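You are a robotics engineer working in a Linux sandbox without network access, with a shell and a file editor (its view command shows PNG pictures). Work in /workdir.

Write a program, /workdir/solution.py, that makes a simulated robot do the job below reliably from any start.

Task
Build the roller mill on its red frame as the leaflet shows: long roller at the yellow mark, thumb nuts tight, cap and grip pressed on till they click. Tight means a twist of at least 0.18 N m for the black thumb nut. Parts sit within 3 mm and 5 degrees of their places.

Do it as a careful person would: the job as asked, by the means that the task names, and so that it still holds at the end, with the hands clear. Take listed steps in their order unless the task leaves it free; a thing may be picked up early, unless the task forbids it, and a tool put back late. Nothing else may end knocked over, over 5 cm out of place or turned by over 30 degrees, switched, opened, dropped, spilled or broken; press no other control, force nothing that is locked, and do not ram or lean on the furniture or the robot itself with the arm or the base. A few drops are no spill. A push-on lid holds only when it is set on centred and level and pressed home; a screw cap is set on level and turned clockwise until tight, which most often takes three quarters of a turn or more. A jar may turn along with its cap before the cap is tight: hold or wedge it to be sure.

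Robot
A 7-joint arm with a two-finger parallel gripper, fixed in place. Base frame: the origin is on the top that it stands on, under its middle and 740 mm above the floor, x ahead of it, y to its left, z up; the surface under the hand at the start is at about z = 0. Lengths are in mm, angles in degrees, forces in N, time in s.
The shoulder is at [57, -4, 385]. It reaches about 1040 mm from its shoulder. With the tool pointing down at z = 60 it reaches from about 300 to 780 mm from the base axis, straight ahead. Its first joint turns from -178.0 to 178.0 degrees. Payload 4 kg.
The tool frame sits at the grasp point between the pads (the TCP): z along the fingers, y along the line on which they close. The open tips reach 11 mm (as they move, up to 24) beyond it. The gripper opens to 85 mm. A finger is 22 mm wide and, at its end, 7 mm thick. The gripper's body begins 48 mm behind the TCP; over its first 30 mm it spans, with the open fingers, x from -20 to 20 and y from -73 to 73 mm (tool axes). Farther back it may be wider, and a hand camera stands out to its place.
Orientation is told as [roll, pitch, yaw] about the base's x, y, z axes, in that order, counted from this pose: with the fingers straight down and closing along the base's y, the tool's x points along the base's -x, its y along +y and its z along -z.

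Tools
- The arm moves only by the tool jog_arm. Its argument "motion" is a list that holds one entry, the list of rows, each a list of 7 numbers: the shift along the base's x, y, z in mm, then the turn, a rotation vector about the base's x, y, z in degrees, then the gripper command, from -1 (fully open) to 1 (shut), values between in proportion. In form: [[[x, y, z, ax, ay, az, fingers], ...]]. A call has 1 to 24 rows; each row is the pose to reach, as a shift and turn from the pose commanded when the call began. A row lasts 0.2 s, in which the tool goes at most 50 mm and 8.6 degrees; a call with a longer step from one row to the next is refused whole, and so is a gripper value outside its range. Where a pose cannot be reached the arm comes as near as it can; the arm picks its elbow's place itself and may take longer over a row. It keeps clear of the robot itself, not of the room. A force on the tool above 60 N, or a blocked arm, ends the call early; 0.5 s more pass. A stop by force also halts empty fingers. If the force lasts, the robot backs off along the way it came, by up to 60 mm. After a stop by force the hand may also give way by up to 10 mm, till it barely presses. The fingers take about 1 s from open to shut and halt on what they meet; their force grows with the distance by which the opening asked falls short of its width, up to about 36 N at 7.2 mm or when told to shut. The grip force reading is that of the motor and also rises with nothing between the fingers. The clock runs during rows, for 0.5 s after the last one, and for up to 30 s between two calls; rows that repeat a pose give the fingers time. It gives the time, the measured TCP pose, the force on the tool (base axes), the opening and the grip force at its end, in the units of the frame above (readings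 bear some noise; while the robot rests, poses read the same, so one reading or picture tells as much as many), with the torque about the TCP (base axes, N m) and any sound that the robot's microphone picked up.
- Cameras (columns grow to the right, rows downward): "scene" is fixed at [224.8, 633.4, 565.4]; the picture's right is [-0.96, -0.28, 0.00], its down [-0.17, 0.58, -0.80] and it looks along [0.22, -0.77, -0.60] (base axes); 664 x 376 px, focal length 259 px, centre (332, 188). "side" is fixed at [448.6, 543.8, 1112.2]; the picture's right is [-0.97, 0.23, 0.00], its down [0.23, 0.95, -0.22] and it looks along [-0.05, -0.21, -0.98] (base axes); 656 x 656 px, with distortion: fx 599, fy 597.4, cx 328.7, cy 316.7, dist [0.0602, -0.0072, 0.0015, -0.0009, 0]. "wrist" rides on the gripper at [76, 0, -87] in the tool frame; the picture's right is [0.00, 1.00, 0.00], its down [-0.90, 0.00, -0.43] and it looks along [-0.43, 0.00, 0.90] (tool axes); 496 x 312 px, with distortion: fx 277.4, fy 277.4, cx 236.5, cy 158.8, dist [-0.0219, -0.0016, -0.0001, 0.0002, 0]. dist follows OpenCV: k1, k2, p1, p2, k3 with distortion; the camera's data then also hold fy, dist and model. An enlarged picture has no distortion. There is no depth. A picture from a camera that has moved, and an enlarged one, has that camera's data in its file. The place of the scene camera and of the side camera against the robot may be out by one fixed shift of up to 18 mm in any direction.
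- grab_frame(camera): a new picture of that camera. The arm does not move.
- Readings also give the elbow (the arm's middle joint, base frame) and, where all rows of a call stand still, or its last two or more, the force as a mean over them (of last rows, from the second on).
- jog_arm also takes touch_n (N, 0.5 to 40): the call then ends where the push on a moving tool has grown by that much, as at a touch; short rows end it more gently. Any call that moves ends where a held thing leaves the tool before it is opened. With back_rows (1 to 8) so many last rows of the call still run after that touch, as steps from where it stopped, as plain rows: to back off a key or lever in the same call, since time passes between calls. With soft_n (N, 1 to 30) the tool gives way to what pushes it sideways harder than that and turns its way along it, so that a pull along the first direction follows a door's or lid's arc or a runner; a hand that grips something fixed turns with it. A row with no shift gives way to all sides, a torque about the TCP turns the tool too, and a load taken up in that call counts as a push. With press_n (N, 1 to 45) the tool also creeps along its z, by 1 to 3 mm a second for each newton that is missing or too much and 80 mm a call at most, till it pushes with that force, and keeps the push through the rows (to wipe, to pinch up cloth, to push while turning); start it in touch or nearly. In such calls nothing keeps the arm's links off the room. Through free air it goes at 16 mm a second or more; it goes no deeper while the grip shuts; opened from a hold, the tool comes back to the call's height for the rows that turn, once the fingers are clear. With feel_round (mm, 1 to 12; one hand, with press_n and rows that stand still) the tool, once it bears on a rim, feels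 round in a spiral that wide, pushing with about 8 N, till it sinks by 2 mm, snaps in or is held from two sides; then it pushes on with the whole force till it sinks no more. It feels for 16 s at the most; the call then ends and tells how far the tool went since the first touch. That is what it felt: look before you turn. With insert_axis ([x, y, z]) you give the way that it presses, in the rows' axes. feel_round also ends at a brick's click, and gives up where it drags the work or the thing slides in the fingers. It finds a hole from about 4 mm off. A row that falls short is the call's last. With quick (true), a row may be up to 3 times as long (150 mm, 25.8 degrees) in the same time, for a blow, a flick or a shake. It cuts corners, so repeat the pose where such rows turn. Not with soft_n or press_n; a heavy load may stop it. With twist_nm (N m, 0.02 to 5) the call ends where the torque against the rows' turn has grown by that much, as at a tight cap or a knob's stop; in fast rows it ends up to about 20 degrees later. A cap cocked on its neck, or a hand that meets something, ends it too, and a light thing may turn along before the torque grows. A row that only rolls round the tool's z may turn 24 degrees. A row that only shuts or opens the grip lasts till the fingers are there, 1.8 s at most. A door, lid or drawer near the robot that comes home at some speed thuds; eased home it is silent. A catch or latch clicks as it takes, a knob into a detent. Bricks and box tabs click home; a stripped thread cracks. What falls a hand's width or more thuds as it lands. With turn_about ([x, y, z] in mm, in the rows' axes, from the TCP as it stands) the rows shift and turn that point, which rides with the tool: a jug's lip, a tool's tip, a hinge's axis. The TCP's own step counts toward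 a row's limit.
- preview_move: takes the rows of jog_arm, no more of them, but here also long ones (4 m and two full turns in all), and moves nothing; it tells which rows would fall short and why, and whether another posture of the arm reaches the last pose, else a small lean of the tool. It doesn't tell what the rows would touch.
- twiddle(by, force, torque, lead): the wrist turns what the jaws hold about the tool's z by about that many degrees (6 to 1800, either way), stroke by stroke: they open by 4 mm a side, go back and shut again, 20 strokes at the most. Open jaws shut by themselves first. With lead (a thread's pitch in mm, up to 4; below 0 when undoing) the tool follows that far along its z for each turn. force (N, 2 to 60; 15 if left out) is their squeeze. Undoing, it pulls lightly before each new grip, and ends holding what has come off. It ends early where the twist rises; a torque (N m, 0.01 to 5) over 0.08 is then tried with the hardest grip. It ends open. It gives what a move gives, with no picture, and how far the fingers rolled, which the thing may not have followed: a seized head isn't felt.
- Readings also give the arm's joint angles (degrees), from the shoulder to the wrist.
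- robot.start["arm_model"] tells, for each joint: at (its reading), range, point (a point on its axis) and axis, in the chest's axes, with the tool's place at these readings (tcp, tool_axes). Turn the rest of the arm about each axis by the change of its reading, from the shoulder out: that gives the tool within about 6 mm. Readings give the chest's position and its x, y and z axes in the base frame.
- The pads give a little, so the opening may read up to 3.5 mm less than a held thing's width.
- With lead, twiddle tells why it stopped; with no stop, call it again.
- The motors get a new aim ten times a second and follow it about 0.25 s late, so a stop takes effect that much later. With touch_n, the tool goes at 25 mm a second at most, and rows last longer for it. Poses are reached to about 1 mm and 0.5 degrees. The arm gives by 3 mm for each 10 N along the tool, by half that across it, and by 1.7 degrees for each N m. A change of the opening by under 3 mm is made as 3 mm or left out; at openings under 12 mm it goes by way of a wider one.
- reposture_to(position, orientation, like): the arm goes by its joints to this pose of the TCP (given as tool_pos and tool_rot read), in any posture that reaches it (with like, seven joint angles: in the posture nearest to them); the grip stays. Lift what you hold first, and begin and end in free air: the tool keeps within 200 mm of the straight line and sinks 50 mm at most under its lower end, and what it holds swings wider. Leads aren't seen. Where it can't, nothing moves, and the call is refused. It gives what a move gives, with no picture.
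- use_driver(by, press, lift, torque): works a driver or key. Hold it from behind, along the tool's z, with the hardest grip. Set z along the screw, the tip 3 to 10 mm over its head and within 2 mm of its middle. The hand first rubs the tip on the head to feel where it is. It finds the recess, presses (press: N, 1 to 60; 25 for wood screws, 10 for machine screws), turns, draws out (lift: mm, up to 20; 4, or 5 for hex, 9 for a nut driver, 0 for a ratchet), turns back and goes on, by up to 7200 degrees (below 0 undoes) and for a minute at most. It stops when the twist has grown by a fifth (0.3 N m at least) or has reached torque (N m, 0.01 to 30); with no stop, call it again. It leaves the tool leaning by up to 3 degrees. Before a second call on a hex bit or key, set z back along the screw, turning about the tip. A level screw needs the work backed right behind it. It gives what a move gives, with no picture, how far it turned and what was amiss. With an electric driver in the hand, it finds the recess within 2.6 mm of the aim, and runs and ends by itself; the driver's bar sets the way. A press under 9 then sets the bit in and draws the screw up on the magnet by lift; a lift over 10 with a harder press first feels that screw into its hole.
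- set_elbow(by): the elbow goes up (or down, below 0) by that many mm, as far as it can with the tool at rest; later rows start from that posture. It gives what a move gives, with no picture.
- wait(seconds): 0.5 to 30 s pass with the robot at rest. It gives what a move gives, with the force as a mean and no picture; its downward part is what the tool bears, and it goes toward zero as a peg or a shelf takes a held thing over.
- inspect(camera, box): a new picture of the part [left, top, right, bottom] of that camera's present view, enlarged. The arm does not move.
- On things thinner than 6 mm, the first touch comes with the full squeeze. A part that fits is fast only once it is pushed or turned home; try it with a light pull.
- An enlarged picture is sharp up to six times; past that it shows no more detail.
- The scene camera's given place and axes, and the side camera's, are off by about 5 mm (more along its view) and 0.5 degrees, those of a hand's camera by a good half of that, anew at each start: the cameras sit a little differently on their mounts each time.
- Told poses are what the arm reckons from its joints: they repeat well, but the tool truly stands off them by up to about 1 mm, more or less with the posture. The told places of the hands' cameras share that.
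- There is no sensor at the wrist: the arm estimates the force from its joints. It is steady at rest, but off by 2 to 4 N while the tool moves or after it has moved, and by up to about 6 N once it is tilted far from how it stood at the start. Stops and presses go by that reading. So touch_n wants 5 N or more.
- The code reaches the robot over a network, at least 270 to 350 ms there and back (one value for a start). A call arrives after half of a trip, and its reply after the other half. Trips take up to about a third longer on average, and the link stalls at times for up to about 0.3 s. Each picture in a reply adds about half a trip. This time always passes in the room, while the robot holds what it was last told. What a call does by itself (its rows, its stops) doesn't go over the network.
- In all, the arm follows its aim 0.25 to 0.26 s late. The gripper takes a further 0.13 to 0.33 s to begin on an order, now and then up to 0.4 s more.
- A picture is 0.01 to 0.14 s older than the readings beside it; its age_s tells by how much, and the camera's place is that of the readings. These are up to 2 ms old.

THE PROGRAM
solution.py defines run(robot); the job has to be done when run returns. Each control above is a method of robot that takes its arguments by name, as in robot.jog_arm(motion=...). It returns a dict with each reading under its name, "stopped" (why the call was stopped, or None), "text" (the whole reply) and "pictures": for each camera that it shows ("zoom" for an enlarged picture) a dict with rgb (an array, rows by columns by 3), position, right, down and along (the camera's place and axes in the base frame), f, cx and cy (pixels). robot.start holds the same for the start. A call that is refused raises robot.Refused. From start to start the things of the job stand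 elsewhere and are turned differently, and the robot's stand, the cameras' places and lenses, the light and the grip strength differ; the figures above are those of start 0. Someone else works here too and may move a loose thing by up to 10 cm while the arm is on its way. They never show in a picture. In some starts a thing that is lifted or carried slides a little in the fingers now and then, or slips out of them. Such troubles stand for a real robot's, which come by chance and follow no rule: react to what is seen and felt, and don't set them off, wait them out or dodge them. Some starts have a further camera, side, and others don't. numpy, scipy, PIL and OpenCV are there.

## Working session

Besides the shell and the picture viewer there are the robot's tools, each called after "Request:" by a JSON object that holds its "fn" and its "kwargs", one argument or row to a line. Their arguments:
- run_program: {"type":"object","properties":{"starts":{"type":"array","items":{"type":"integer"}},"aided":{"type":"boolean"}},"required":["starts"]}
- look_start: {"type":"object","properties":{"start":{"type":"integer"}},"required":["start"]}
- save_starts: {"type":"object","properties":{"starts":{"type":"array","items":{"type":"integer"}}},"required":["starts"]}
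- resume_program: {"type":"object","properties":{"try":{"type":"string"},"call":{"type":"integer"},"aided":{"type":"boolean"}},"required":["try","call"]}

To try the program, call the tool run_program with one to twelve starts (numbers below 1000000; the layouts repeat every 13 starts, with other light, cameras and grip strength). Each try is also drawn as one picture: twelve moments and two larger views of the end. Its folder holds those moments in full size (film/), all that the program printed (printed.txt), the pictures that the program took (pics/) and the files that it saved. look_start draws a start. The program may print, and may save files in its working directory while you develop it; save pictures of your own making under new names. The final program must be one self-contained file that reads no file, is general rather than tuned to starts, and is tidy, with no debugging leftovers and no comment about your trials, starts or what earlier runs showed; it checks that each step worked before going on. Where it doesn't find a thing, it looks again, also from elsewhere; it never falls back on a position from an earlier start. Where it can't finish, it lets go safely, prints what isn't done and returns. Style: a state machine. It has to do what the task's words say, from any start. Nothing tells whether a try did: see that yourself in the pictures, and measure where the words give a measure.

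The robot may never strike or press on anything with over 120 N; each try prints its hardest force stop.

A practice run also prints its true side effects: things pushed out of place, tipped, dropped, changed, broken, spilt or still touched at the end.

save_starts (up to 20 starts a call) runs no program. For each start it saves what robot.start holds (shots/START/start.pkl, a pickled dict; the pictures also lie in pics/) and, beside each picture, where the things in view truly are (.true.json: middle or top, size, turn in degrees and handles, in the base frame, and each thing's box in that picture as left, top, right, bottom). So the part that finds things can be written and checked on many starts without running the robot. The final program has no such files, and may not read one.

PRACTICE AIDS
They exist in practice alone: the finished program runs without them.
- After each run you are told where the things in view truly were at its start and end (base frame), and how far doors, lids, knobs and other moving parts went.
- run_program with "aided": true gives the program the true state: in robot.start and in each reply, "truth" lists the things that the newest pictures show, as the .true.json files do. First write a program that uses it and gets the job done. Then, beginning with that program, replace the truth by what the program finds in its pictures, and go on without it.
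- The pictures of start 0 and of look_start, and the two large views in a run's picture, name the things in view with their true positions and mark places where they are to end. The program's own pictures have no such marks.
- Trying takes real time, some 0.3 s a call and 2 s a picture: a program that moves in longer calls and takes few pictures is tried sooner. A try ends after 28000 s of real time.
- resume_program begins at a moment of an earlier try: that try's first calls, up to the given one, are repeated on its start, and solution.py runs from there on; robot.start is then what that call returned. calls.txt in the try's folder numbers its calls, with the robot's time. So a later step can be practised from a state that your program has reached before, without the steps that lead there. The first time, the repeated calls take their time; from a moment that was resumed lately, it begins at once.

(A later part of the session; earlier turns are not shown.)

```bash
cd /workdir && cat src/d_fit.py src/e_kin.py src/f_world.py
```

```text
# ---------------------------------------------------------------- pictures and edge fitting


class View:
    """An undistorted picture and the pose of its camera (x right, y down, z along)."""

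    def __init__(self, picture, told=None, correction=np.eye(4)):
        axes = np.array([picture["right"], picture["down"], picture["along"]]).T
        self.told = rigid(Rotation.from_matrix(axes).as_matrix(), picture["position"]) if told is None else told
        self.correct(correction)
        self.rgb = np.asarray(picture["rgb"], np.float32)
        self.focal, self.centre = picture["f"], np.array([picture["cx"], picture["cy"]]) - 0.5
        self.size = np.array(self.rgb.shape[1::-1])
        self.hand = []  # the fingers, where they are in the picture
        self.fields = {}

    def correct(self, correction):
        self.pose = self.told @ correction
        self.eye = self.pose[:3, 3]
        vars(self).pop("ground", None)

    def two_tone(self, mask):
        """The same view with a mask in place of its picture."""
        view = copy(self)
        view.rgb, view.fields = np.dstack([mask * np.float32(100) + 50] * 3), {}
        return view

    def pixels(self, in_camera):
        return in_camera[:, :2] / np.maximum(in_camera[:, 2:], 1.0) * self.focal + self.centre

    def project(self, points):
        return self.pixels(apply(inverse(self.pose), np.atleast_2d(points)))

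    def covers(self, pixels, border=3):
        return np.all((pixels > border) & (pixels < self.size - 1 - border), axis=-1)

    def on_level(self, pixels, z):
        """The points at this height that pixels show."""
        rays = (np.asarray(pixels) - self.centre) / self.focal @ self.pose[:3, :2].T + self.pose[:3, 2]
        return self.eye + rays * (z - self.eye[2]) / np.minimum(rays[..., 2:], -0.02)

    @cached_property
    def ground(self):
        """For each pixel, the point that it would show of a bare table."""
        return self.on_level(np.dstack(np.meshgrid(*map(np.arange, self.size))), 0.0)

    @cached_property
    def blueness(self):
        """About 0.4 on the table, 0 on grey things, below -0.3 on warm ones."""
        smooth = cv2.GaussianBlur(self.rgb, (0, 0), 0.9) + 10
        return np.log(smooth[..., 2] / smooth[..., 0])

    def covered(self, blockers, grow):
        """The pixels in which these things stand before the table."""
        ground = self.ground[::2, ::2]
        coarse = hidden(blockers, ground.reshape(-1, 3), self.eye, grow).reshape(ground.shape[:2])
        return coarse.repeat(2, 0).repeat(2, 1)[:self.size[1], :self.size[0]]

    def field(self, blur):
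        """The colour structure tensor (xx, yy, xy), in units of the picture's grain."""
        if blur not in self.fields:
            smooth = cv2.GaussianBlur(np.sqrt(self.rgb + 6), (0, 0), blur)
            gx, gy = cv2.Scharr(smooth, -1, 1, 0) / 32, cv2.Scharr(smooth, -1, 0, 1) / 32
            tensor = np.dstack([(gx * gx).sum(2), (gy * gy).sum(2), (gx * gy).sum(2)])
            grain = 6 * np.median(tensor[..., 0] + tensor[..., 1]) + (0.08 / blur) ** 2
            self.fields[blur] = (tensor / grain).astype(np.float32)
        return self.fields[blur]


def sample(image, pixels):
    pixels = np.atleast_3d(pixels.astype(np.float32)) if pixels.ndim == 3 else pixels.astype(np.float32)[:, None]
    return cv2.remap(image, pixels, None, cv2.INTER_LINEAR, borderMode=cv2.BORDER_CONSTANT)


def hidden(blockers, points, eye, grow=0.4):
    """Whether any of the (shape, pose) pairs lies between each point and the eye."""
    covered = np.zeros(len(points), bool)
    for shape, pose in blockers:
        local, own_eye = apply(inverse(pose), points), apply(inverse(pose), eye)
        middle, radius = shape.ball
        rays = unit(local - own_eye)
        near = ~covered & (norm(np.cross(rays, middle - own_eye)) < radius + grow)
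        if near.any():
            covered[near] = shape.hides(local[near], own_eye, grow)
    return covered


def seen_edges(view, shape, in_camera, blockers=()):
    """The shape's unhidden edge points, their pixels and their normals in the picture."""
    points, tangents = shape.edges(inverse(in_camera)[:3, 3])
    pixels = view.pixels(apply(in_camera, points))
    along = unit(view.pixels(apply(in_camera, points + 0.2 * tangents)) - pixels)
    free = view.covers(pixels)
    free[free] = ~hidden([*blockers, *view.hand], apply(view.pose @ in_camera, points[free]), view.eye)
    return points[free], pixels[free], along[free, ::-1] * (1, -1)


def edge_offsets(view, pixels, normals, reach):
    """How far along each normal the likeliest edge lies, and how clear it is (0 to 1)."""
    offsets = np.arange(-np.ceil(2 * reach) - 1, np.ceil(2 * reach) + 1.5, 1.0)
    tensor = sample(view.field(1.0), pixels[:, None] + offsets[:, None] * normals[:, None])
    nx, ny = normals[:, :1], normals[:, 1:]
    across = np.maximum(tensor[..., 0] * nx * nx + tensor[..., 1] * ny * ny + 2 * tensor[..., 2] * nx * ny, 0)
    total = tensor[..., 0] + tensor[..., 1]
    strength = np.sqrt(across)
    before, here, after = strength[:, :-2], strength[:, 1:-1], strength[:, 2:]
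    clear = (across / (total + 1) * (across / (total + 1e-6)) ** 3)[:, 1:-1] * ((here >= before) & (here > after))
    place = offsets[1:-1] + np.clip(0.5 * (before - after) / np.minimum(before - 2 * here + after, -1e-6), -0.5, 0.5)
    best = np.argmax(clear * (here + 1e-6) ** 0.25 * np.exp(-0.5 * (place / reach) ** 2), axis=1)
    rows = np.arange(len(pixels))
    return place[rows, best], clear[rows, best]


def adjust(terms, spread, reaches=(4, 3, 2, 1.5, 1.2, 1, 1)):
    """Finds the parameters that lay models on their edges.

    A term is (view, shape, function from the parameters to the shape's pose in the camera, blockers);
    spread tells how far each parameter may lie from zero. Gives the parameters and each term's match.
    """
    spread = np.asarray(spread, float)
    values, matches = np.zeros(len(spread)), []
    for reach in reaches:
        normal, right, matches = np.diag(spread ** -2.0), -values * spread ** -2.0, []
        for view, shape, place, blockers in terms:
            points, pixels, normals = seen_edges(view, shape, place(values), blockers)
            if len(points) < 8:
                matches.append(0.0)
                continue
            offsets, clear = edge_offsets(view, pixels, normals, reach)
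            slopes = np.array([np.sum((view.pixels(apply(place(values + 0.01 * e), points)) - pixels) * normals, 1) / 0.01
                               for e in np.eye(len(spread))]).T
            weights = clear / (1 + (offsets / (0.7 * reach)) ** 2) ** 2 * min(1, 150 / len(points)) / reach ** 2
            normal += slopes.T @ (slopes * weights[:, None])
            right += slopes.T @ (offsets * weights)
            matches.append(float(np.mean(clear * np.exp(-0.5 * (offsets / 1.2) ** 2))))
        values = values + np.linalg.solve(normal, right)
    return values, matches


def locate(views, shape, pose, spread, blockers=(), reaches=(4, 3, 2, 1.5, 1.2, 1, 1), axes=np.eye(4)):
    """Shifts and turns a pose, along these axes, till the shape fits the pictures. Gives it and its match.

    A spread of nine values also lets the later pictures be shifted against the first.
    """
    pivot = rigid(axes[:3, :3], apply(pose, shape.ball[0]))
    from_pivot = inverse(pivot) @ pose

    def placer(view):
        to_view, later = inverse(view.pose) @ pivot, view is not views[0]
        return lambda values: to_view @ shift(*values[6:] * later) @ nudge(values[:6]) @ from_pivot

    values, matches = adjust([(view, shape, placer(view), blockers) for view in views], np.maximum(spread, 1e-3), reaches)
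    return pivot @ nudge(values[:6]) @ from_pivot, float(np.mean(matches))


def best(fits):
    """Of pairs that end in a match, the one with the best."""
    return max(fits, key=lambda pair: pair[1], default=(None, 0.0))


def slide(view, shape, pose, reach, blockers=(), blur=1.6):
    """Slides the shape on its level by up to reach (mm) to where it fits best. Gives the score and the pose."""
    points, pixels, normals = seen_edges(view, shape, inverse(view.pose) @ pose, blockers)
    if len(pixels) < 12:
        return 0.0, pose
    every = max(1, len(pixels) // 160)
    pixels, normals = pixels[::every], normals[::every]
    stride = max(1, int(blur))
    span = int(min(reach * view.focal / norm(pose[:3, 3] - view.eye), 250) / stride) + 1
    tensor = view.field(blur)[::stride, ::stride]
    total = tensor[..., 0] + tensor[..., 1] + 2
    cosine, sine = (np.pad(part / total, span + 1) for part in (tensor[..., 0] - tensor[..., 1], 2 * tensor[..., 2]))
    score = np.zeros((2 * span + 1, 2 * span + 1), np.float32)
    for (u, v), (nx, ny) in zip(np.rint(pixels / stride).astype(int) + 1, normals.astype(np.float32)):
        window = np.s_[v:v + 2 * span + 1, u:u + 2 * span + 1]
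        score += (nx * nx - ny * ny) * cosine[window] + 2 * nx * ny * sine[window]
    v, u = np.unravel_index(np.argmax(score), score.shape)
    middle = apply(pose, points.mean(0))
    moved = view.on_level(view.project(middle)[0] + (np.array([u, v]) - span) * stride, middle[2])
    return float(score[v, u] / len(pixels)), shift(*(moved - middle)) @ pose


def triangulate(views, shape, pose, reaches, blockers):
    """Shifts a pose to where the rays meet on which two pictures show the shape. Gives the score and the pose."""
    slid = [slide(view, shape, pose, reach, blockers, 2.0) for view, reach in zip(views, reaches)]
    rays = [unit(apply(there, shape.ball[0]) - view.eye) for view, (_, there) in zip(views, slid)]
    across = [np.eye(3) - np.outer(ray, ray) for ray in rays]
    middle = np.linalg.lstsq(sum(across), sum(each @ view.eye for each, view in zip(across, views)), rcond=None)[0]
    return sum(score for score, _ in slid), shift(*middle - apply(pose, shape.ball[0])) @ pose


# ---------------------------------------------------------------- the arm's kinematics

SHOULDER = np.array([60.0, 0.0, 385.0])
LINKS = (420.8, 314.4, 309.5)
SIDESTEPS = (-11.8, 12.8)  # along the axes of the shoulder and of the elbow
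JOINT_LOW = np.array([-115, -126, -175, 10, -175, -117, -175])
JOINT_HIGH = np.array([120, 126, 175, 145, 175, 117, 175])  # the first joint stops short of the stand's pole
JOINT_SIGNS = np.array([1, 1, -1, 1, -1, 1, -1])
HALF_TURN = np.diag([-1.0, -1.0, 1.0])


def euler(order, *angles):
    return Rotation.from_euler(order, np.stack(np.broadcast_arrays(*angles), -1), degrees=True).as_matrix()


def sidestep(q1, upper):
    return SIDESTEPS[0] * euler("ZY", q1, 0)[..., 1] + SIDESTEPS[1] * upper[..., 1]


def skeleton(joints):
    """The elbow, the wrist and the tool's pose at these joint angles."""
    q = np.asarray(joints) * JOINT_SIGNS
    upper = euler("ZYZ", *q[:3])
    fore = upper @ euler("YZ", q[3], 0)
    tool = fore @ euler("ZYZ", *q[4:]) @ HALF_TURN
    elbow = SHOULDER + LINKS[0] * upper[:, 2] + sidestep(q[0], upper)
    wrist = elbow + LINKS[1] * fore[:, 2]
    return elbow, wrist, rigid(tool, wrist + LINKS[2] * tool[:, 2])


def postures(poses, swivel):
    """Joint angles for each tool pose with the third joint at swivel, and how awkward they are (inf: out of reach)."""
    upper, fore, hand = LINKS
    offset = 0
    for _ in range(2 if swivel else 1):
        reach = poses[:, :3, 3] - hand * poses[:, :3, 2] - SHOULDER - offset
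        bend = np.arccos(np.clip((norm(reach) ** 2 - upper ** 2 - fore ** 2) / (2 * upper * fore), -1, 1))
        ahead, aside, _ = fore * np.sin(bend) * heading(-swivel)[:, None]
        level = np.sqrt(np.maximum(norm(reach[:, :2]) ** 2 - aside ** 2, 0))
        q1 = wrap(bearing(reach.T) - np.degrees(np.arctan2(aside, level)))
        q2 = np.degrees(np.arctan2(level, reach[:, 2]) - np.arctan2(ahead, upper + fore * np.cos(bend)))
        shoulder = euler("ZYZ", q1, q2, -swivel)
        offset = sidestep(q1, shoulder)
    q4 = np.degrees(bend)
    rest = (shoulder @ euler("YZ", q4, 0)).transpose(0, 2, 1) @ poses[:, :3, :3] @ HALF_TURN
    sign = np.where(rest[:, 0, 2] < -0.2, -1, 1)
    q5 = np.degrees(np.arctan2(-sign * rest[:, 1, 2], sign * rest[:, 0, 2]))
    q6 = sign * np.degrees(np.arccos(np.clip(rest[:, 2, 2], -1, 1)))
    q7 = np.degrees(np.arctan2(-sign * rest[:, 2, 1], -sign * rest[:, 2, 0]))
    joints = np.stack([q1, q2, np.full(len(poses), swivel), q4, q5, q6, q7], 1)
    room = np.minimum(joints - JOINT_LOW, JOINT_HIGH - joints) - (8, 4, 8, 3, 15, 2, 15)
    strain = (abs(swivel) / 40 + (q5 / 70) ** 2 + (q7 / 110) ** 4 + np.maximum(30 - abs(q6), 0) / 6
              + np.sum(np.maximum(1.5 - room / 10, 0), axis=1))
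    return joints, np.where((room.min(1) > 0) & (level > 60) & (abs(q6) > 12), strain, np.inf)


# ---------------------------------------------------------------- what is known of the room

FREE_AIR = 18.0  # the room that hand and load keep on their long ways
LINK_RADIUS = 47.0


class World:
    """The things found so far, and the table as far as it has been seen."""

    def __init__(self):
        self.things = [Thing(STAND, np.eye(4), loose=False)]
        self.table = np.zeros((0, 3))  # its outline, anticlockwise
        self.walls = np.zeros((0, 4))
        self.unknown_below = 290.0  # the height under which unseen things may stand
        self.refused = []  # postures
        self.clutter = []  # places where something was seen that is no part of the job
        self.add_table(STAND.corners * (1, 1, 0))

    def all(self, kind):
        return [thing for thing in self.things if thing.kind is kind]

    def one(self, kind):
        return next(iter(self.all(kind)), None)

    def loose(self, kind=None):
        return [thing for thing in self.things if thing.loose and kind in (None, thing.kind)]

    def tops(self):
        return [thing for kind in (PLATE, FRAME, TRAY) for thing in self.all(kind) if not thing.loose]

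    def blockers(self, *skip):
        return [(thing.kind.shape, thing.pose) for thing in self.things if thing not in skip]

    def add_table(self, points):
        """Widens the known table. Behind the frame and at both ends, what lies beyond it counts as wall."""
        points = np.vstack([self.table, points])
        self.table = points[cv2.convexHull(points[:, :2].astype(np.float32), returnPoints=False).ravel()]
        frame = self.one(FRAME)
        if frame:
            along, front = frame.pose[:3, 0] * (1, 1, 0), frame.pose[:3, 1] * (1, 1, 0)
            self.walls = np.array([[*way, -(self.table @ way).min()] for way in (front, along, -along)])

    def inside_table(self, points):
        """How far each point lies within the table's outline."""
        outline = self.table[:, :2].astype(np.float32)
        return np.array([cv2.pointPolygonTest(outline, (float(x), float(y)), True) for x, y, _ in points])

    def level(self, point):
        """The height of the table, the tray or the mill under this point."""
        for thing in self.tops():
            tops = [high[2] for low, high in thing.kind.shape.blocks[:2]
                    if np.all(abs(apply(inverse(thing.pose), point)[:2] - (low + high)[:2] / 2) < (high - low)[:2] / 2)]
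            if tops:
                return thing.pose[2, 3] + max(tops)
        return 0.0

    def holds_something(self, point):
        return any(thing.kind.shape.distance(apply(inverse(thing.pose), [point]))[0] < 0 for thing in self.things
                   if norm(thing.middle - point) < norm(thing.kind.size))

    def bears(self, thing, level):
        """Whether a thing can rest there, at this level, without being inside another one."""
        under = [self.level(thing.middle + 5 * heading(a)) for a in range(0, 360, 90)]
        return level in under and not self.holds_something(thing.middle) and self.inside_table([thing.middle])[0] > 3

    def clearance(self, points, skip=(), wary=0.0, enough=FREE_AIR, table=True):
        """How far the points stay from everything; wary adds to the berth of what is not firmly placed."""
        columns = np.ascontiguousarray(points.T)
        low, high = columns.min(1), columns.max(1)
        least = min(enough, low[2] - self.unknown_below) if table else enough
        if len(self.walls):
            least = min(least, ((self.walls[:, :3] @ columns).min(1) + self.walls[:, 3]).min() - 9)
        for thing in self.things:
            kind = thing.kind
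            berth = kind.berth + (1.5 if thing.loose else 0) + (wary if thing.loose or kind.berth else 0)
            middle, half = thing.middle, abs(thing.pose[:3, :3]) @ kind.size / 2 + max(least + berth, 0)
            if thing not in skip and np.all(middle + half > low) and np.all(middle - half < high):
                near = points[np.all(abs(columns - middle[:, None]) < half[:, None], axis=0)]
                if len(near):
                    least = min(least, kind.shape.distance(apply(inverse(thing.pose), near)).min() - berth)
        return least

    def link_room(self, joints):
        """How far the arm's links stay from everything."""
        if any(abs(joints - refused)[:4].max() < 10 for refused in self.refused):
            return -LINK_RADIUS
        elbow, wrist, tool = skeleton(joints)
        ends = (SHOULDER, elbow), (elbow, wrist), (wrist, apply(tool, (0, 0, -220)))
        points = np.vstack([np.linspace(a, b, 9)[2:] for a, b in ends])
        return self.clearance(points, enough=LINK_RADIUS + FREE_AIR) - LINK_RADIUS

    def posture(self, *poses):
        """The easiest joint angles for the first pose with which the arm also reaches the others, or None."""
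        for swivel in (0, -30, 30, -60, 60, -90, 90):
            joints, strain = postures(np.array(poses), swivel)
            if (np.isfinite(strain).all() and np.all(np.ptp(joints, axis=0) < [70] * 6 + [200])
                    and all(self.link_room(each) >= FREE_AIR - 2 for each in joints)):
                return joints[0]
        return None


def easiness(poses):
    """For each tool pose, the least strain with which the arm reaches it."""
    return np.min([postures(poses, swivel)[1] for swivel in (0, -30, 30, -60, 60, -90, 90)], axis=0)
```

```bash
cd /workdir && cat src/g_arm.py src/j_steps.py src/k_mill.py
```

```text
# ---------------------------------------------------------------- the arm

DOWN = np.diag([-1.0, 1.0, -1.0])
WIDE_OPEN = 85.0
EASY_RADIUS = 480.0
GIVE = 0.3  # mm along the tool for each newton


class Trouble(Exception):
    """Something did not go as planned; the state machine takes stock and goes on."""


def hand_turn(yaw, lean=0.0):
    """The tool pointing down, leant about the line on which the fingers close; above 0 the camera sinks."""
    return spin(z=yaw) @ spin(y=-lean) @ rigid(DOWN)


def waypoints(pose, joints):
    """Postures above and round a pose, and toward the middle of the arm's reach, by which a way may lead."""
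    inward = unit(pose[:3, 3] * (1, 1, 0)) * (EASY_RADIUS - norm(pose[:2, 3]))
    upright = turned_about(pose, pose[:3, 3], swing(pose[:3, 2], -UP))
    poses = np.array([shift(*inward * share + UP * rise) @ start
                      for start, share, rise in product((pose, upright), (0, 0.3, 1), (25, 60, 110, 170, 250, 350))]
                     + [shift(*heading(way) * far + UP * rise) @ pose
                        for way, (far, rise) in product(range(0, 360, 45), ((45, 0), (45, 30), (45, 110), (95, 15), (140, 60)))])
    return np.vstack([found[np.isfinite(strain)] for found, strain in (postures(poses, swivel) for swivel in (joints[2], 0))])


class Arm:
    def __init__(self, robot, world):
        self.robot, self.world = robot, world
        self.load = None  # the held thing
        self.hold = None  # its pose in the tool's frame
        self.heard_click = False
        self.read(robot.start)
        self.aim, self.opening = self.pose, self.gap

    def read(self, reply):
        turn = Rotation.from_euler("xyz", reply["tool_rot"], degrees=True).as_matrix()
        self.pose = rigid(turn @ DOWN, reply["tool_pos"])
        self.joints, self.force = np.array(reply["joint angles"]), np.array(reply["wrist_force"])
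        self.gap, self.text = reply["finger_gap"], reply["text"]
        self.heard_click |= any(sound in self.text.partition("heard:")[2] for sound in ("click", "snap"))
        self.at_rest = False
        note("   read", reply["t"], self.pose[:3, 3], "F", self.force, "gap", self.gap, reply["stopped"] or "", extra(self.text))  #D
        if self.load:
            self.load.pose = self.pose @ self.hold
        if "left the tool" in (reply["stopped"] or ""):
            self.aim = self.pose
            raise Trouble("the part slipped out of the fingers")
        return reply["stopped"]

    def rest(self):
        """Lets the arm come to rest, so that the readings hold for the next pictures."""
        if not self.at_rest:
            self.read(self.robot.wait(seconds=0.5))
            self.at_rest = True

    def jog(self, rows, **options):
        fingers_at = float(np.clip(1 - 2 * self.opening / WIDE_OPEN, -1, 1))
        return self.read(self.robot.jog_arm(motion=[[[*map(float, row), fingers_at] for row in rows]], **options))

    def line(self, goal, pace=25.0, **options):
        """Moves straight, by pace mm a row; tells whether it got there."""
        while True:
            start = self.aim
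            move = np.r_[goal[:3, 3] - start[:3, 3], rotvec(goal @ inverse(start))]
            count = int(max(norm(move[:3]) / pace, norm(move[3:]) / min(6, pace))) + 1
            rows = np.outer(np.arange(1, min(count, 24) + 1) / count, move)
            stopped = self.jog(rows, **options)
            self.aim = shift(*rows[-1, :3]) @ turned_about(start, start[:3, 3], spin(*rows[-1, 3:]))
            if stopped or norm((self.pose - self.aim)[:3, 3]) > 5 or norm(rotvec(self.pose @ inverse(self.aim))) > 3:
                self.aim = self.pose
                return False
            if count <= 24:
                return True

    def go(self, goal, pace=25.0, **options):
        if not self.line(goal, pace, **options):
            raise Trouble("the hand was stopped on its way")

    def settle(self, goal):
        """Goes to a pose and takes out the error that the readings still show."""
        self.go(goal, 4, touch_n=12)
        for _ in range(2):
            self.rest()
            note("    settle", (goal - self.pose)[:3, 3], rotvec(goal @ inverse(self.pose)))  #D
            if norm((goal - self.pose)[:3, 3]) > 0.3:
                self.go(goal @ inverse(self.pose) @ self.aim, 0.3)

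    def press(self, way, forces):
        """Pushes this way, harder and harder, till a click is heard, and eases off again; tells whether one was."""
        for force in forces:
            if not self.heard_click:
                self.jog(np.zeros((12, 6)), press_n=force, insert_axis=way.tolist())
        self.ease_off()
        return self.heard_click

    def ease_off(self):
        """Takes back what the arm has given under a push."""
        for _ in range(5):
            self.rest()
            along = self.force @ self.pose[:3, 2]
            if along < -3:
                self.jog([[*GIVE * along * self.pose[:3, 2], 0, 0, 0]])
        self.aim = self.pose

    def grip(self, opening):
        self.opening = opening
        self.jog(np.zeros((4, 6)))

    def outline(self):
        """Points on the hand and its load, in the tool's frame."""
        points = hand_points(round(self.gap))
        return np.vstack([points, apply(self.hold, self.load.kind.shape.skin)]) if self.load else points

    def route(self, pose, joints, margin):
        """The shortest way to a posture that keeps this far from all known things, as a list of postures, or None."""
        world, points = self.world, self.outline()[::2]

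        def room(posture, hand):
            placed = apply(hand, points)
            return np.array([world.clearance(placed, (self.load,), table=False), world.link_room(posture),
                             placed[:, 2].min() - world.unknown_below])

        ends = [(room(posture, hand), hand[:3, 3]) for posture, hand in ((self.joints, self.pose), (joints, pose))]

        def free(posture):
            hand = skeleton(posture)[2]
            near_ends = np.min([there - 4 + margin * norm(hand[:3, 3] - at) / 140 for there, at in ends], axis=0)
            return np.all(room(posture, hand) >= np.minimum(margin, near_ends))

        @lru_cache(maxsize=None)
        def clear(a, b):
            between = np.linspace(stops[a], stops[b], int(lengths[a, b] / 2) + 1)[1:-1]
            return all(map(free, chain(between[4::8], between)))

        stops = np.vstack([waypoints(self.pose, self.joints), waypoints(pose, joints)])
        stops = stops[np.unique(np.rint(stops / 3), return_index=True, axis=0)[1]]
        stops = np.array([self.joints, joints, *filter(free, stops)])
        lengths = norm((stops[:, None] - stops) * (1, 1, 1, 1, 0.6, 0.6, 0.2)) + 6
        for _ in range(800):
            toward = dijkstra(lengths, indices=1, return_predecessors=True)[1]
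            path = [0]
            while toward[path[-1]] >= 0:
                path.append(toward[path[-1]])
            if path[-1] != 1:
                break
            blocked = next((leg for leg in zip(path, path[1:]) if not clear(*leg)), None)
            if blocked is None:
                return list(stops[path])
            lengths[blocked] = lengths[blocked[::-1]] = np.inf
        return None

    def travel(self, pose, joints):
        """Goes by the joints to a pose in free air; tells whether it found a way there."""
        route = self.route(pose, joints, FREE_AIR - 4) or self.route(pose, joints, FREE_AIR / 3)
        if not route:
            note("  no route to", pose[:3, 3], joints)  #D
            return False
        note("  travel", len(route) - 1, "legs to", pose[:3, 3], joints, [skeleton(q)[2][:3, 3].round().tolist() for q in route[1:-1]])  #D
        stops = [q for a, b in zip(route, route[1:]) for q in np.linspace(a, b, int(abs(b - a)[:6].max() / 55) + 2)[1:]]
        return all(self.swing_to(skeleton(stop)[2], stop) for stop in stops[:-1]) and self.swing_to(pose, joints)

    def swing_to(self, pose, joints):
        """Moves by the joints; a posture that the robot refuses is left out of later plans."""
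        angles = Rotation.from_matrix(pose[:3, :3] @ DOWN).as_euler("xyz", degrees=True)
        try:
            stopped = self.read(self.robot.reposture_to(position=pose[:3, 3].tolist(), orientation=angles.tolist(),
                                                        like=joints.tolist()))
        except self.robot.Refused:
            note("  REFUSED", self.joints, "->", joints)  #D
            self.world.refused.append(joints)
            return False
        self.aim = self.pose if stopped else pose
        if stopped:
            raise Trouble("the arm was stopped on its way")
        return True


# ---------------------------------------------------------------- the hand camera


class Camera:
    def __init__(self, robot, arm):
        self.robot, self.arm = robot, arm
        self.correction = np.eye(4)  # from the told pose of the camera to its true one
        self.lens = View(robot.start["pictures"]["wrist"])
        self.mount = inverse(arm.pose) @ self.lens.told

    def on_hand(self):
        return self.mount @ self.correction

    def facing(self):
        return bearing(-self.arm.pose[:3, 0])

    def look(self, points=None, margin=0.0, finest=4.5):
        """A picture of all that the camera sees, or of these points, enlarged to at most so many pixels a mm."""
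        self.arm.rest()
        size = self.lens.size
        middle, zoom = size / 2, 1.0
        if points is not None:
            in_camera = apply(inverse(self.arm.pose @ self.on_hand()), np.atleast_2d(points))
            pixels = np.clip(self.lens.pixels(in_camera), 0, size)
            scale = self.lens.focal / max(in_camera[:, 2].mean(), 60)
            span = np.ptp(pixels, axis=0) + 2 * margin * scale + 1
            middle, zoom = (pixels.min(0) + pixels.max(0)) / 2, np.clip(min(*size / span, finest / scale), 1, 5.95)
        half = size / zoom / 2
        middle = np.clip(middle, half, size - half)
        box = [int(round(edge)) for edge in (*(middle - half), *(middle + half))]
        reply = self.robot.inspect(camera="wrist", box=box)
        view = View(reply["pictures"]["zoom"], self.arm.pose @ self.mount, self.correction)
        view.given = View(reply["pictures"]["zoom"]).told  #D
        view.hand = [(fingers(round(self.arm.gap, 1)), self.arm.pose)]
        keep(view, self.arm)  #D
        return view

    def viewpoints(self, target, distance, slant, facing):
        """Poses and postures from which the camera has the target in plain view, best at this slant and facing."""
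        world = self.arm.world
        options = list(product(range(0, 360, 20), (-55, -40, -25, -12, 0, 15), (1.0, 1.15, 1.35)))
        poses, costs = [], []
        for yaw, lean, farther in options:
            pose = hand_turn(yaw, lean) @ shift(*-apply(self.mount, (0, -0.1 * distance, distance * farther)))
            poses.append(shift(*target) @ pose)
            costs.append(abs(abs(lean + 25) - slant) / 12 + 8 * (farther - 1) + (lean < -30)
                         + (0 if facing is None else abs(wrap(yaw - facing)) / 15))
        poses = np.array(poses)
        costs = np.array(costs) + easiness(poses) + norm(rotvec_between(poses, self.arm.pose)) / 180
        around = np.asarray(target) + [(0, 0, 10), (25, 0, 10), (-25, 0, 10), (0, 25, 10), (0, -25, 10)]
        tall = [(thing.kind.shape, thing.pose) for thing in world.things if thing.kind.berth]
        for pose in poses[np.argsort(costs)[:np.isfinite(costs).sum()]]:
            if (not hidden(tall, around, apply(pose, CAMERA_ON_HAND)).any()
                    and world.clearance(apply(pose, self.arm.outline()), (self.arm.load,)) >= FREE_AIR):
                joints = world.posture(pose)
                if joints is not None:
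                    yield pose, joints

    def go_see(self, target, distance, slant=0.0, facing=None):
        """Takes the camera to a viewpoint; tells whether there was one."""
        return any(self.arm.travel(*place) for place in islice(self.viewpoints(target, distance, slant, facing), 5))


# ---------------------------------------------------------------- the leaflet's steps

LOOK_HEIGHT = 34.0  # from this far above the mill the camera sees under a held part
CRANK_TURN = 60.0


@dataclass(eq=False)
class Step:
    name: str
    kind: Kind
    at: tuple  # its place on its carrier
    entry: float  # how far above that place it first meets the mill
    carrier: "Step" = None  # the frame if none
    most_lean: float = 30.0
    sweep: tuple = (0,)  # the turns that the hand makes with it
    thing: Thing = None  # the part, once it is in place
    troubles: int = 0


def leaflet_steps():
    def pair(kind, offset, z, entry, **more):
        return [Step(f"{kind.name} at the {side} side", kind, (x, 0, z), entry, **more)
                for side, x in (("marked", offset), ("other", -offset))]

    def on_rollers(name, kind, z, entries, **more):
        return [Step(f"{name} on the {roller.kind.name}", kind, (0, 0, z), entry, roller, **more)
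                for roller, entry in zip(rollers, entries)]

    bushes = pair(BUSH, HOLE, 19.8, 10.2)
    rollers = [Step(kind.name, kind, (0, 0, 4.1), 14, bush) for kind, bush in zip((LONG_ROLLER, SHORT_ROLLER), bushes)]
    crank = Step("crank", CRANK, (0, 0, 120), 18, rollers[0], most_lean=23, sweep=(0, -10, 10))
    return [*bushes, *pair(PANEL, SLOT, 30, 11.5), *rollers, *on_rollers("washer", WASHER, 74.3, (64, 45)),
            *pair(TUBE, ROD, 30, 96.3), Step("bearing plate", PLATE, (0, 0, 104), 58),
            *on_rollers("upper bush", BUSH, 82, (56, 37)), *pair(NUT, ROD, 116, 10.3, most_lean=0, sweep=(0, -30, 50, 100, 150)),
            *on_rollers("gear", GEAR, 100, (38, 19), most_lean=15, sweep=(0, -35, -18, 18, 35)), crank,
            Step("grip", GRIP, (CRANK_PIN, 0, 9), 27, crank, most_lean=7), Step("cap", CAP, (0, 0, 130), 8, rollers[0], most_lean=0)]


# ---------------------------------------------------------------- the mill as it grows

SEEN = 0.3  # the least match of a part that others partly hide
PLAY = {PANEL: (2.2, 2.5), CRANK: (6, 7), GRIP: (9, 9), CAP: (5, 5)}  # how far a part may stand off and lean while the work goes on
WOBBLES = {PANEL: [spin(y=lean) for lean in (0, -3, 3)],
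           CAP: [shift(x, y) for x, y in product((0, -2, 2), repeat=2)],
           CRANK: [spin(z=turn) @ spin(y=sag) for turn, sag in product(steps(-12, 12, 3), (0, -2.5, 2.5))],
           GRIP: [turned_about(np.eye(4), (-CRANK_PIN, 0, -9), spin(y=sag, z=turn)) for turn, sag in product((0, -3, 3), (0, 3, 6))]}


class Mill:
    def __init__(self, world, camera, finder):
        self.world, self.camera, self.finder = world, camera, finder
        self.steps = leaflet_steps()

    @property
    def frame(self):
        return self.world.one(FRAME)

    def next_step(self):
        return next((step for step in self.steps if step.thing is None), None)

    def built(self, kind):
        return [step.thing for step in self.steps if step.kind is kind and step.thing]

    def missing(self):
        """The kinds of which too few are known."""
        return [kind for kind in dict.fromkeys(step.kind for step in self.steps)
                if len(self.world.all(kind)) < sum(step.kind is kind for step in self.steps)]

    def carrier(self, step):
        return step.carrier.thing if step.carrier else self.frame

    def seats(self, step):
        """The poses in which a step's part is in place. The grip is held so that it can swing with the dipping crank."""
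        seat = self.carrier(step).pose @ shift(*step.at) @ spin(z=30 * (step.kind is CRANK))
        if step.kind is CRANK:
            return [min((seat @ spin(z=turn) for turn in range(0, 360, 60)), key=lambda pose: abs(self.crank_error(pose)))]
        turns = (0, -15, 15, 165, 180, 195) if step.kind is GRIP else range(0, 360, step.kind.period or 15)
        return [seat @ spin(z=turn) for turn in turns]

    def yaw(self, pose):
        return bearing((inverse(self.frame.pose) @ pose)[:3, 0])

    def crank_error(self, pose):
        return wrap(self.yaw(pose) - CRANK_TURN)

    def crank_place(self):
        """The crank's pose when it lies level and points as the leaflet shows."""
        seat = self.seats(next(step for step in self.steps if step.kind is CRANK))[0]
        return seat @ spin(z=-self.crank_error(seat))

    def move_by(self, change):
        for thing in [self.frame] + [step.thing for step in self.steps if step.thing]:
            thing.pose = change @ thing.pose

    def refit(self):
        """Finds the mill anew from where the hand stands, as the arm's own error differs from place to place."""
        top = [self.frame, *self.built(PLATE)][-1]
        view = self.camera.look(top.corners, 8)
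        pose, match = locate([view], top.kind.shape, top.pose, (1, 1, 0.7, 0, 0, 0.3), self.world.blockers(top), COARSE[1:])
        note("  mill", view.number, "match", match, "by", (pose - top.pose)[:3, 3], rotvec(pose @ inverse(top.pose))[2], "z", pose[2, 3])  #D
        if match > SEEN:
            self.move_by(pose @ inverse(top.pose))

    def sight(self, step):
        """Looks closely at the hole, slot or pin that takes a step's part."""
        carrier, seat = self.carrier(step), self.seats(step)[0]
        if carrier.kind is CRANK:
            pose, match = self.wobble_fit(self.camera.look(carrier.corners, 12), carrier)
        elif step.kind is CAP:
            view, blockers = self.camera.look(apply(carrier.pose, CRANKED_END.points), 14, 7), self.world.blockers(carrier, *self.built(CRANK))
            pose, match = locate([view], CRANKED_END, slide(view, CRANKED_END, carrier.pose, 4, blockers, 2.0)[1], (1, 1, 0, 0, 0, 0), blockers)
        elif carrier.kind in SHAFT_ENDS:
            pose, match = self.finder.shaft_end(carrier, (1, 1, 0, 0, 0, 6))
        else:
            view = self.camera.look(apply(seat, step.kind.corners * (1, 1, 0) + UP * step.entry), 8, 7)
            pose, match = locate([view], carrier.kind.shape, carrier.pose, (0.5, 0.5, 0, 0, 0, 0), self.world.blockers(carrier), COARSE[1:])
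        note("  sight", len(_LOG["views"]) - 1, carrier.kind.name, "match", match, "by", (pose - carrier.pose)[:3, 3], rotvec(pose @ inverse(carrier.pose))[2])  #D
        if match > SEEN and carrier is self.frame:
            self.move_by(pose @ inverse(carrier.pose))
        elif match > SEEN:
            carrier.pose = pose

    def wobble_fit(self, view, thing):
        """The pose and match of a part that is in place, or nearly: it may stand high, and some can lean or turn."""
        ways = WOBBLES.get(thing.kind, [np.eye(4)])
        starts = [thing.pose @ shift(z=high) @ way for high, way in product((0, 4), ways)]
        spread, blockers = (0.5, 0.5, 0.7, 0.3, 1 if thing.kind in WOBBLES else 0.3, 3), self.world.blockers(thing)
        fits = [locate([view], thing.kind.shape, start, spread, blockers, COARSE[1:], start) for start in starts]
        return best((pose, match - 0.02 * (pose - thing.pose)[2, 3]) for pose, match in fits)

    def sighting(self, thing):
        """Where a picture shows a part that has been put in place: (whether it sits there, pose, match)."""
        view, kind = self.camera.look(thing.corners, 8), thing.kind
        pose, match = self.wobble_fit(view, thing)
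        off, lean = apply(pose, kind.middle) - thing.middle, angle_between(pose[:3, 2], thing.pose[:3, 2])
        note("  check", view.number, kind.name, "match", match, "by", off, rotvec(inverse(thing.pose) @ pose))  #D
        most_off, most_lean = PLAY.get(kind, (2.2, 5))
        sits = match > SEEN and norm(off[:2]) < most_off and off[2] < 3 and lean < most_lean
        if sits and kind not in (CRANK, GRIP, CAP):
            pose = locate([view], kind.shape, thing.pose, (0.3, 0.3, 0, 0, 0, 3), self.world.blockers(thing), COARSE[1:])[0]
        return sits, pose, match
```

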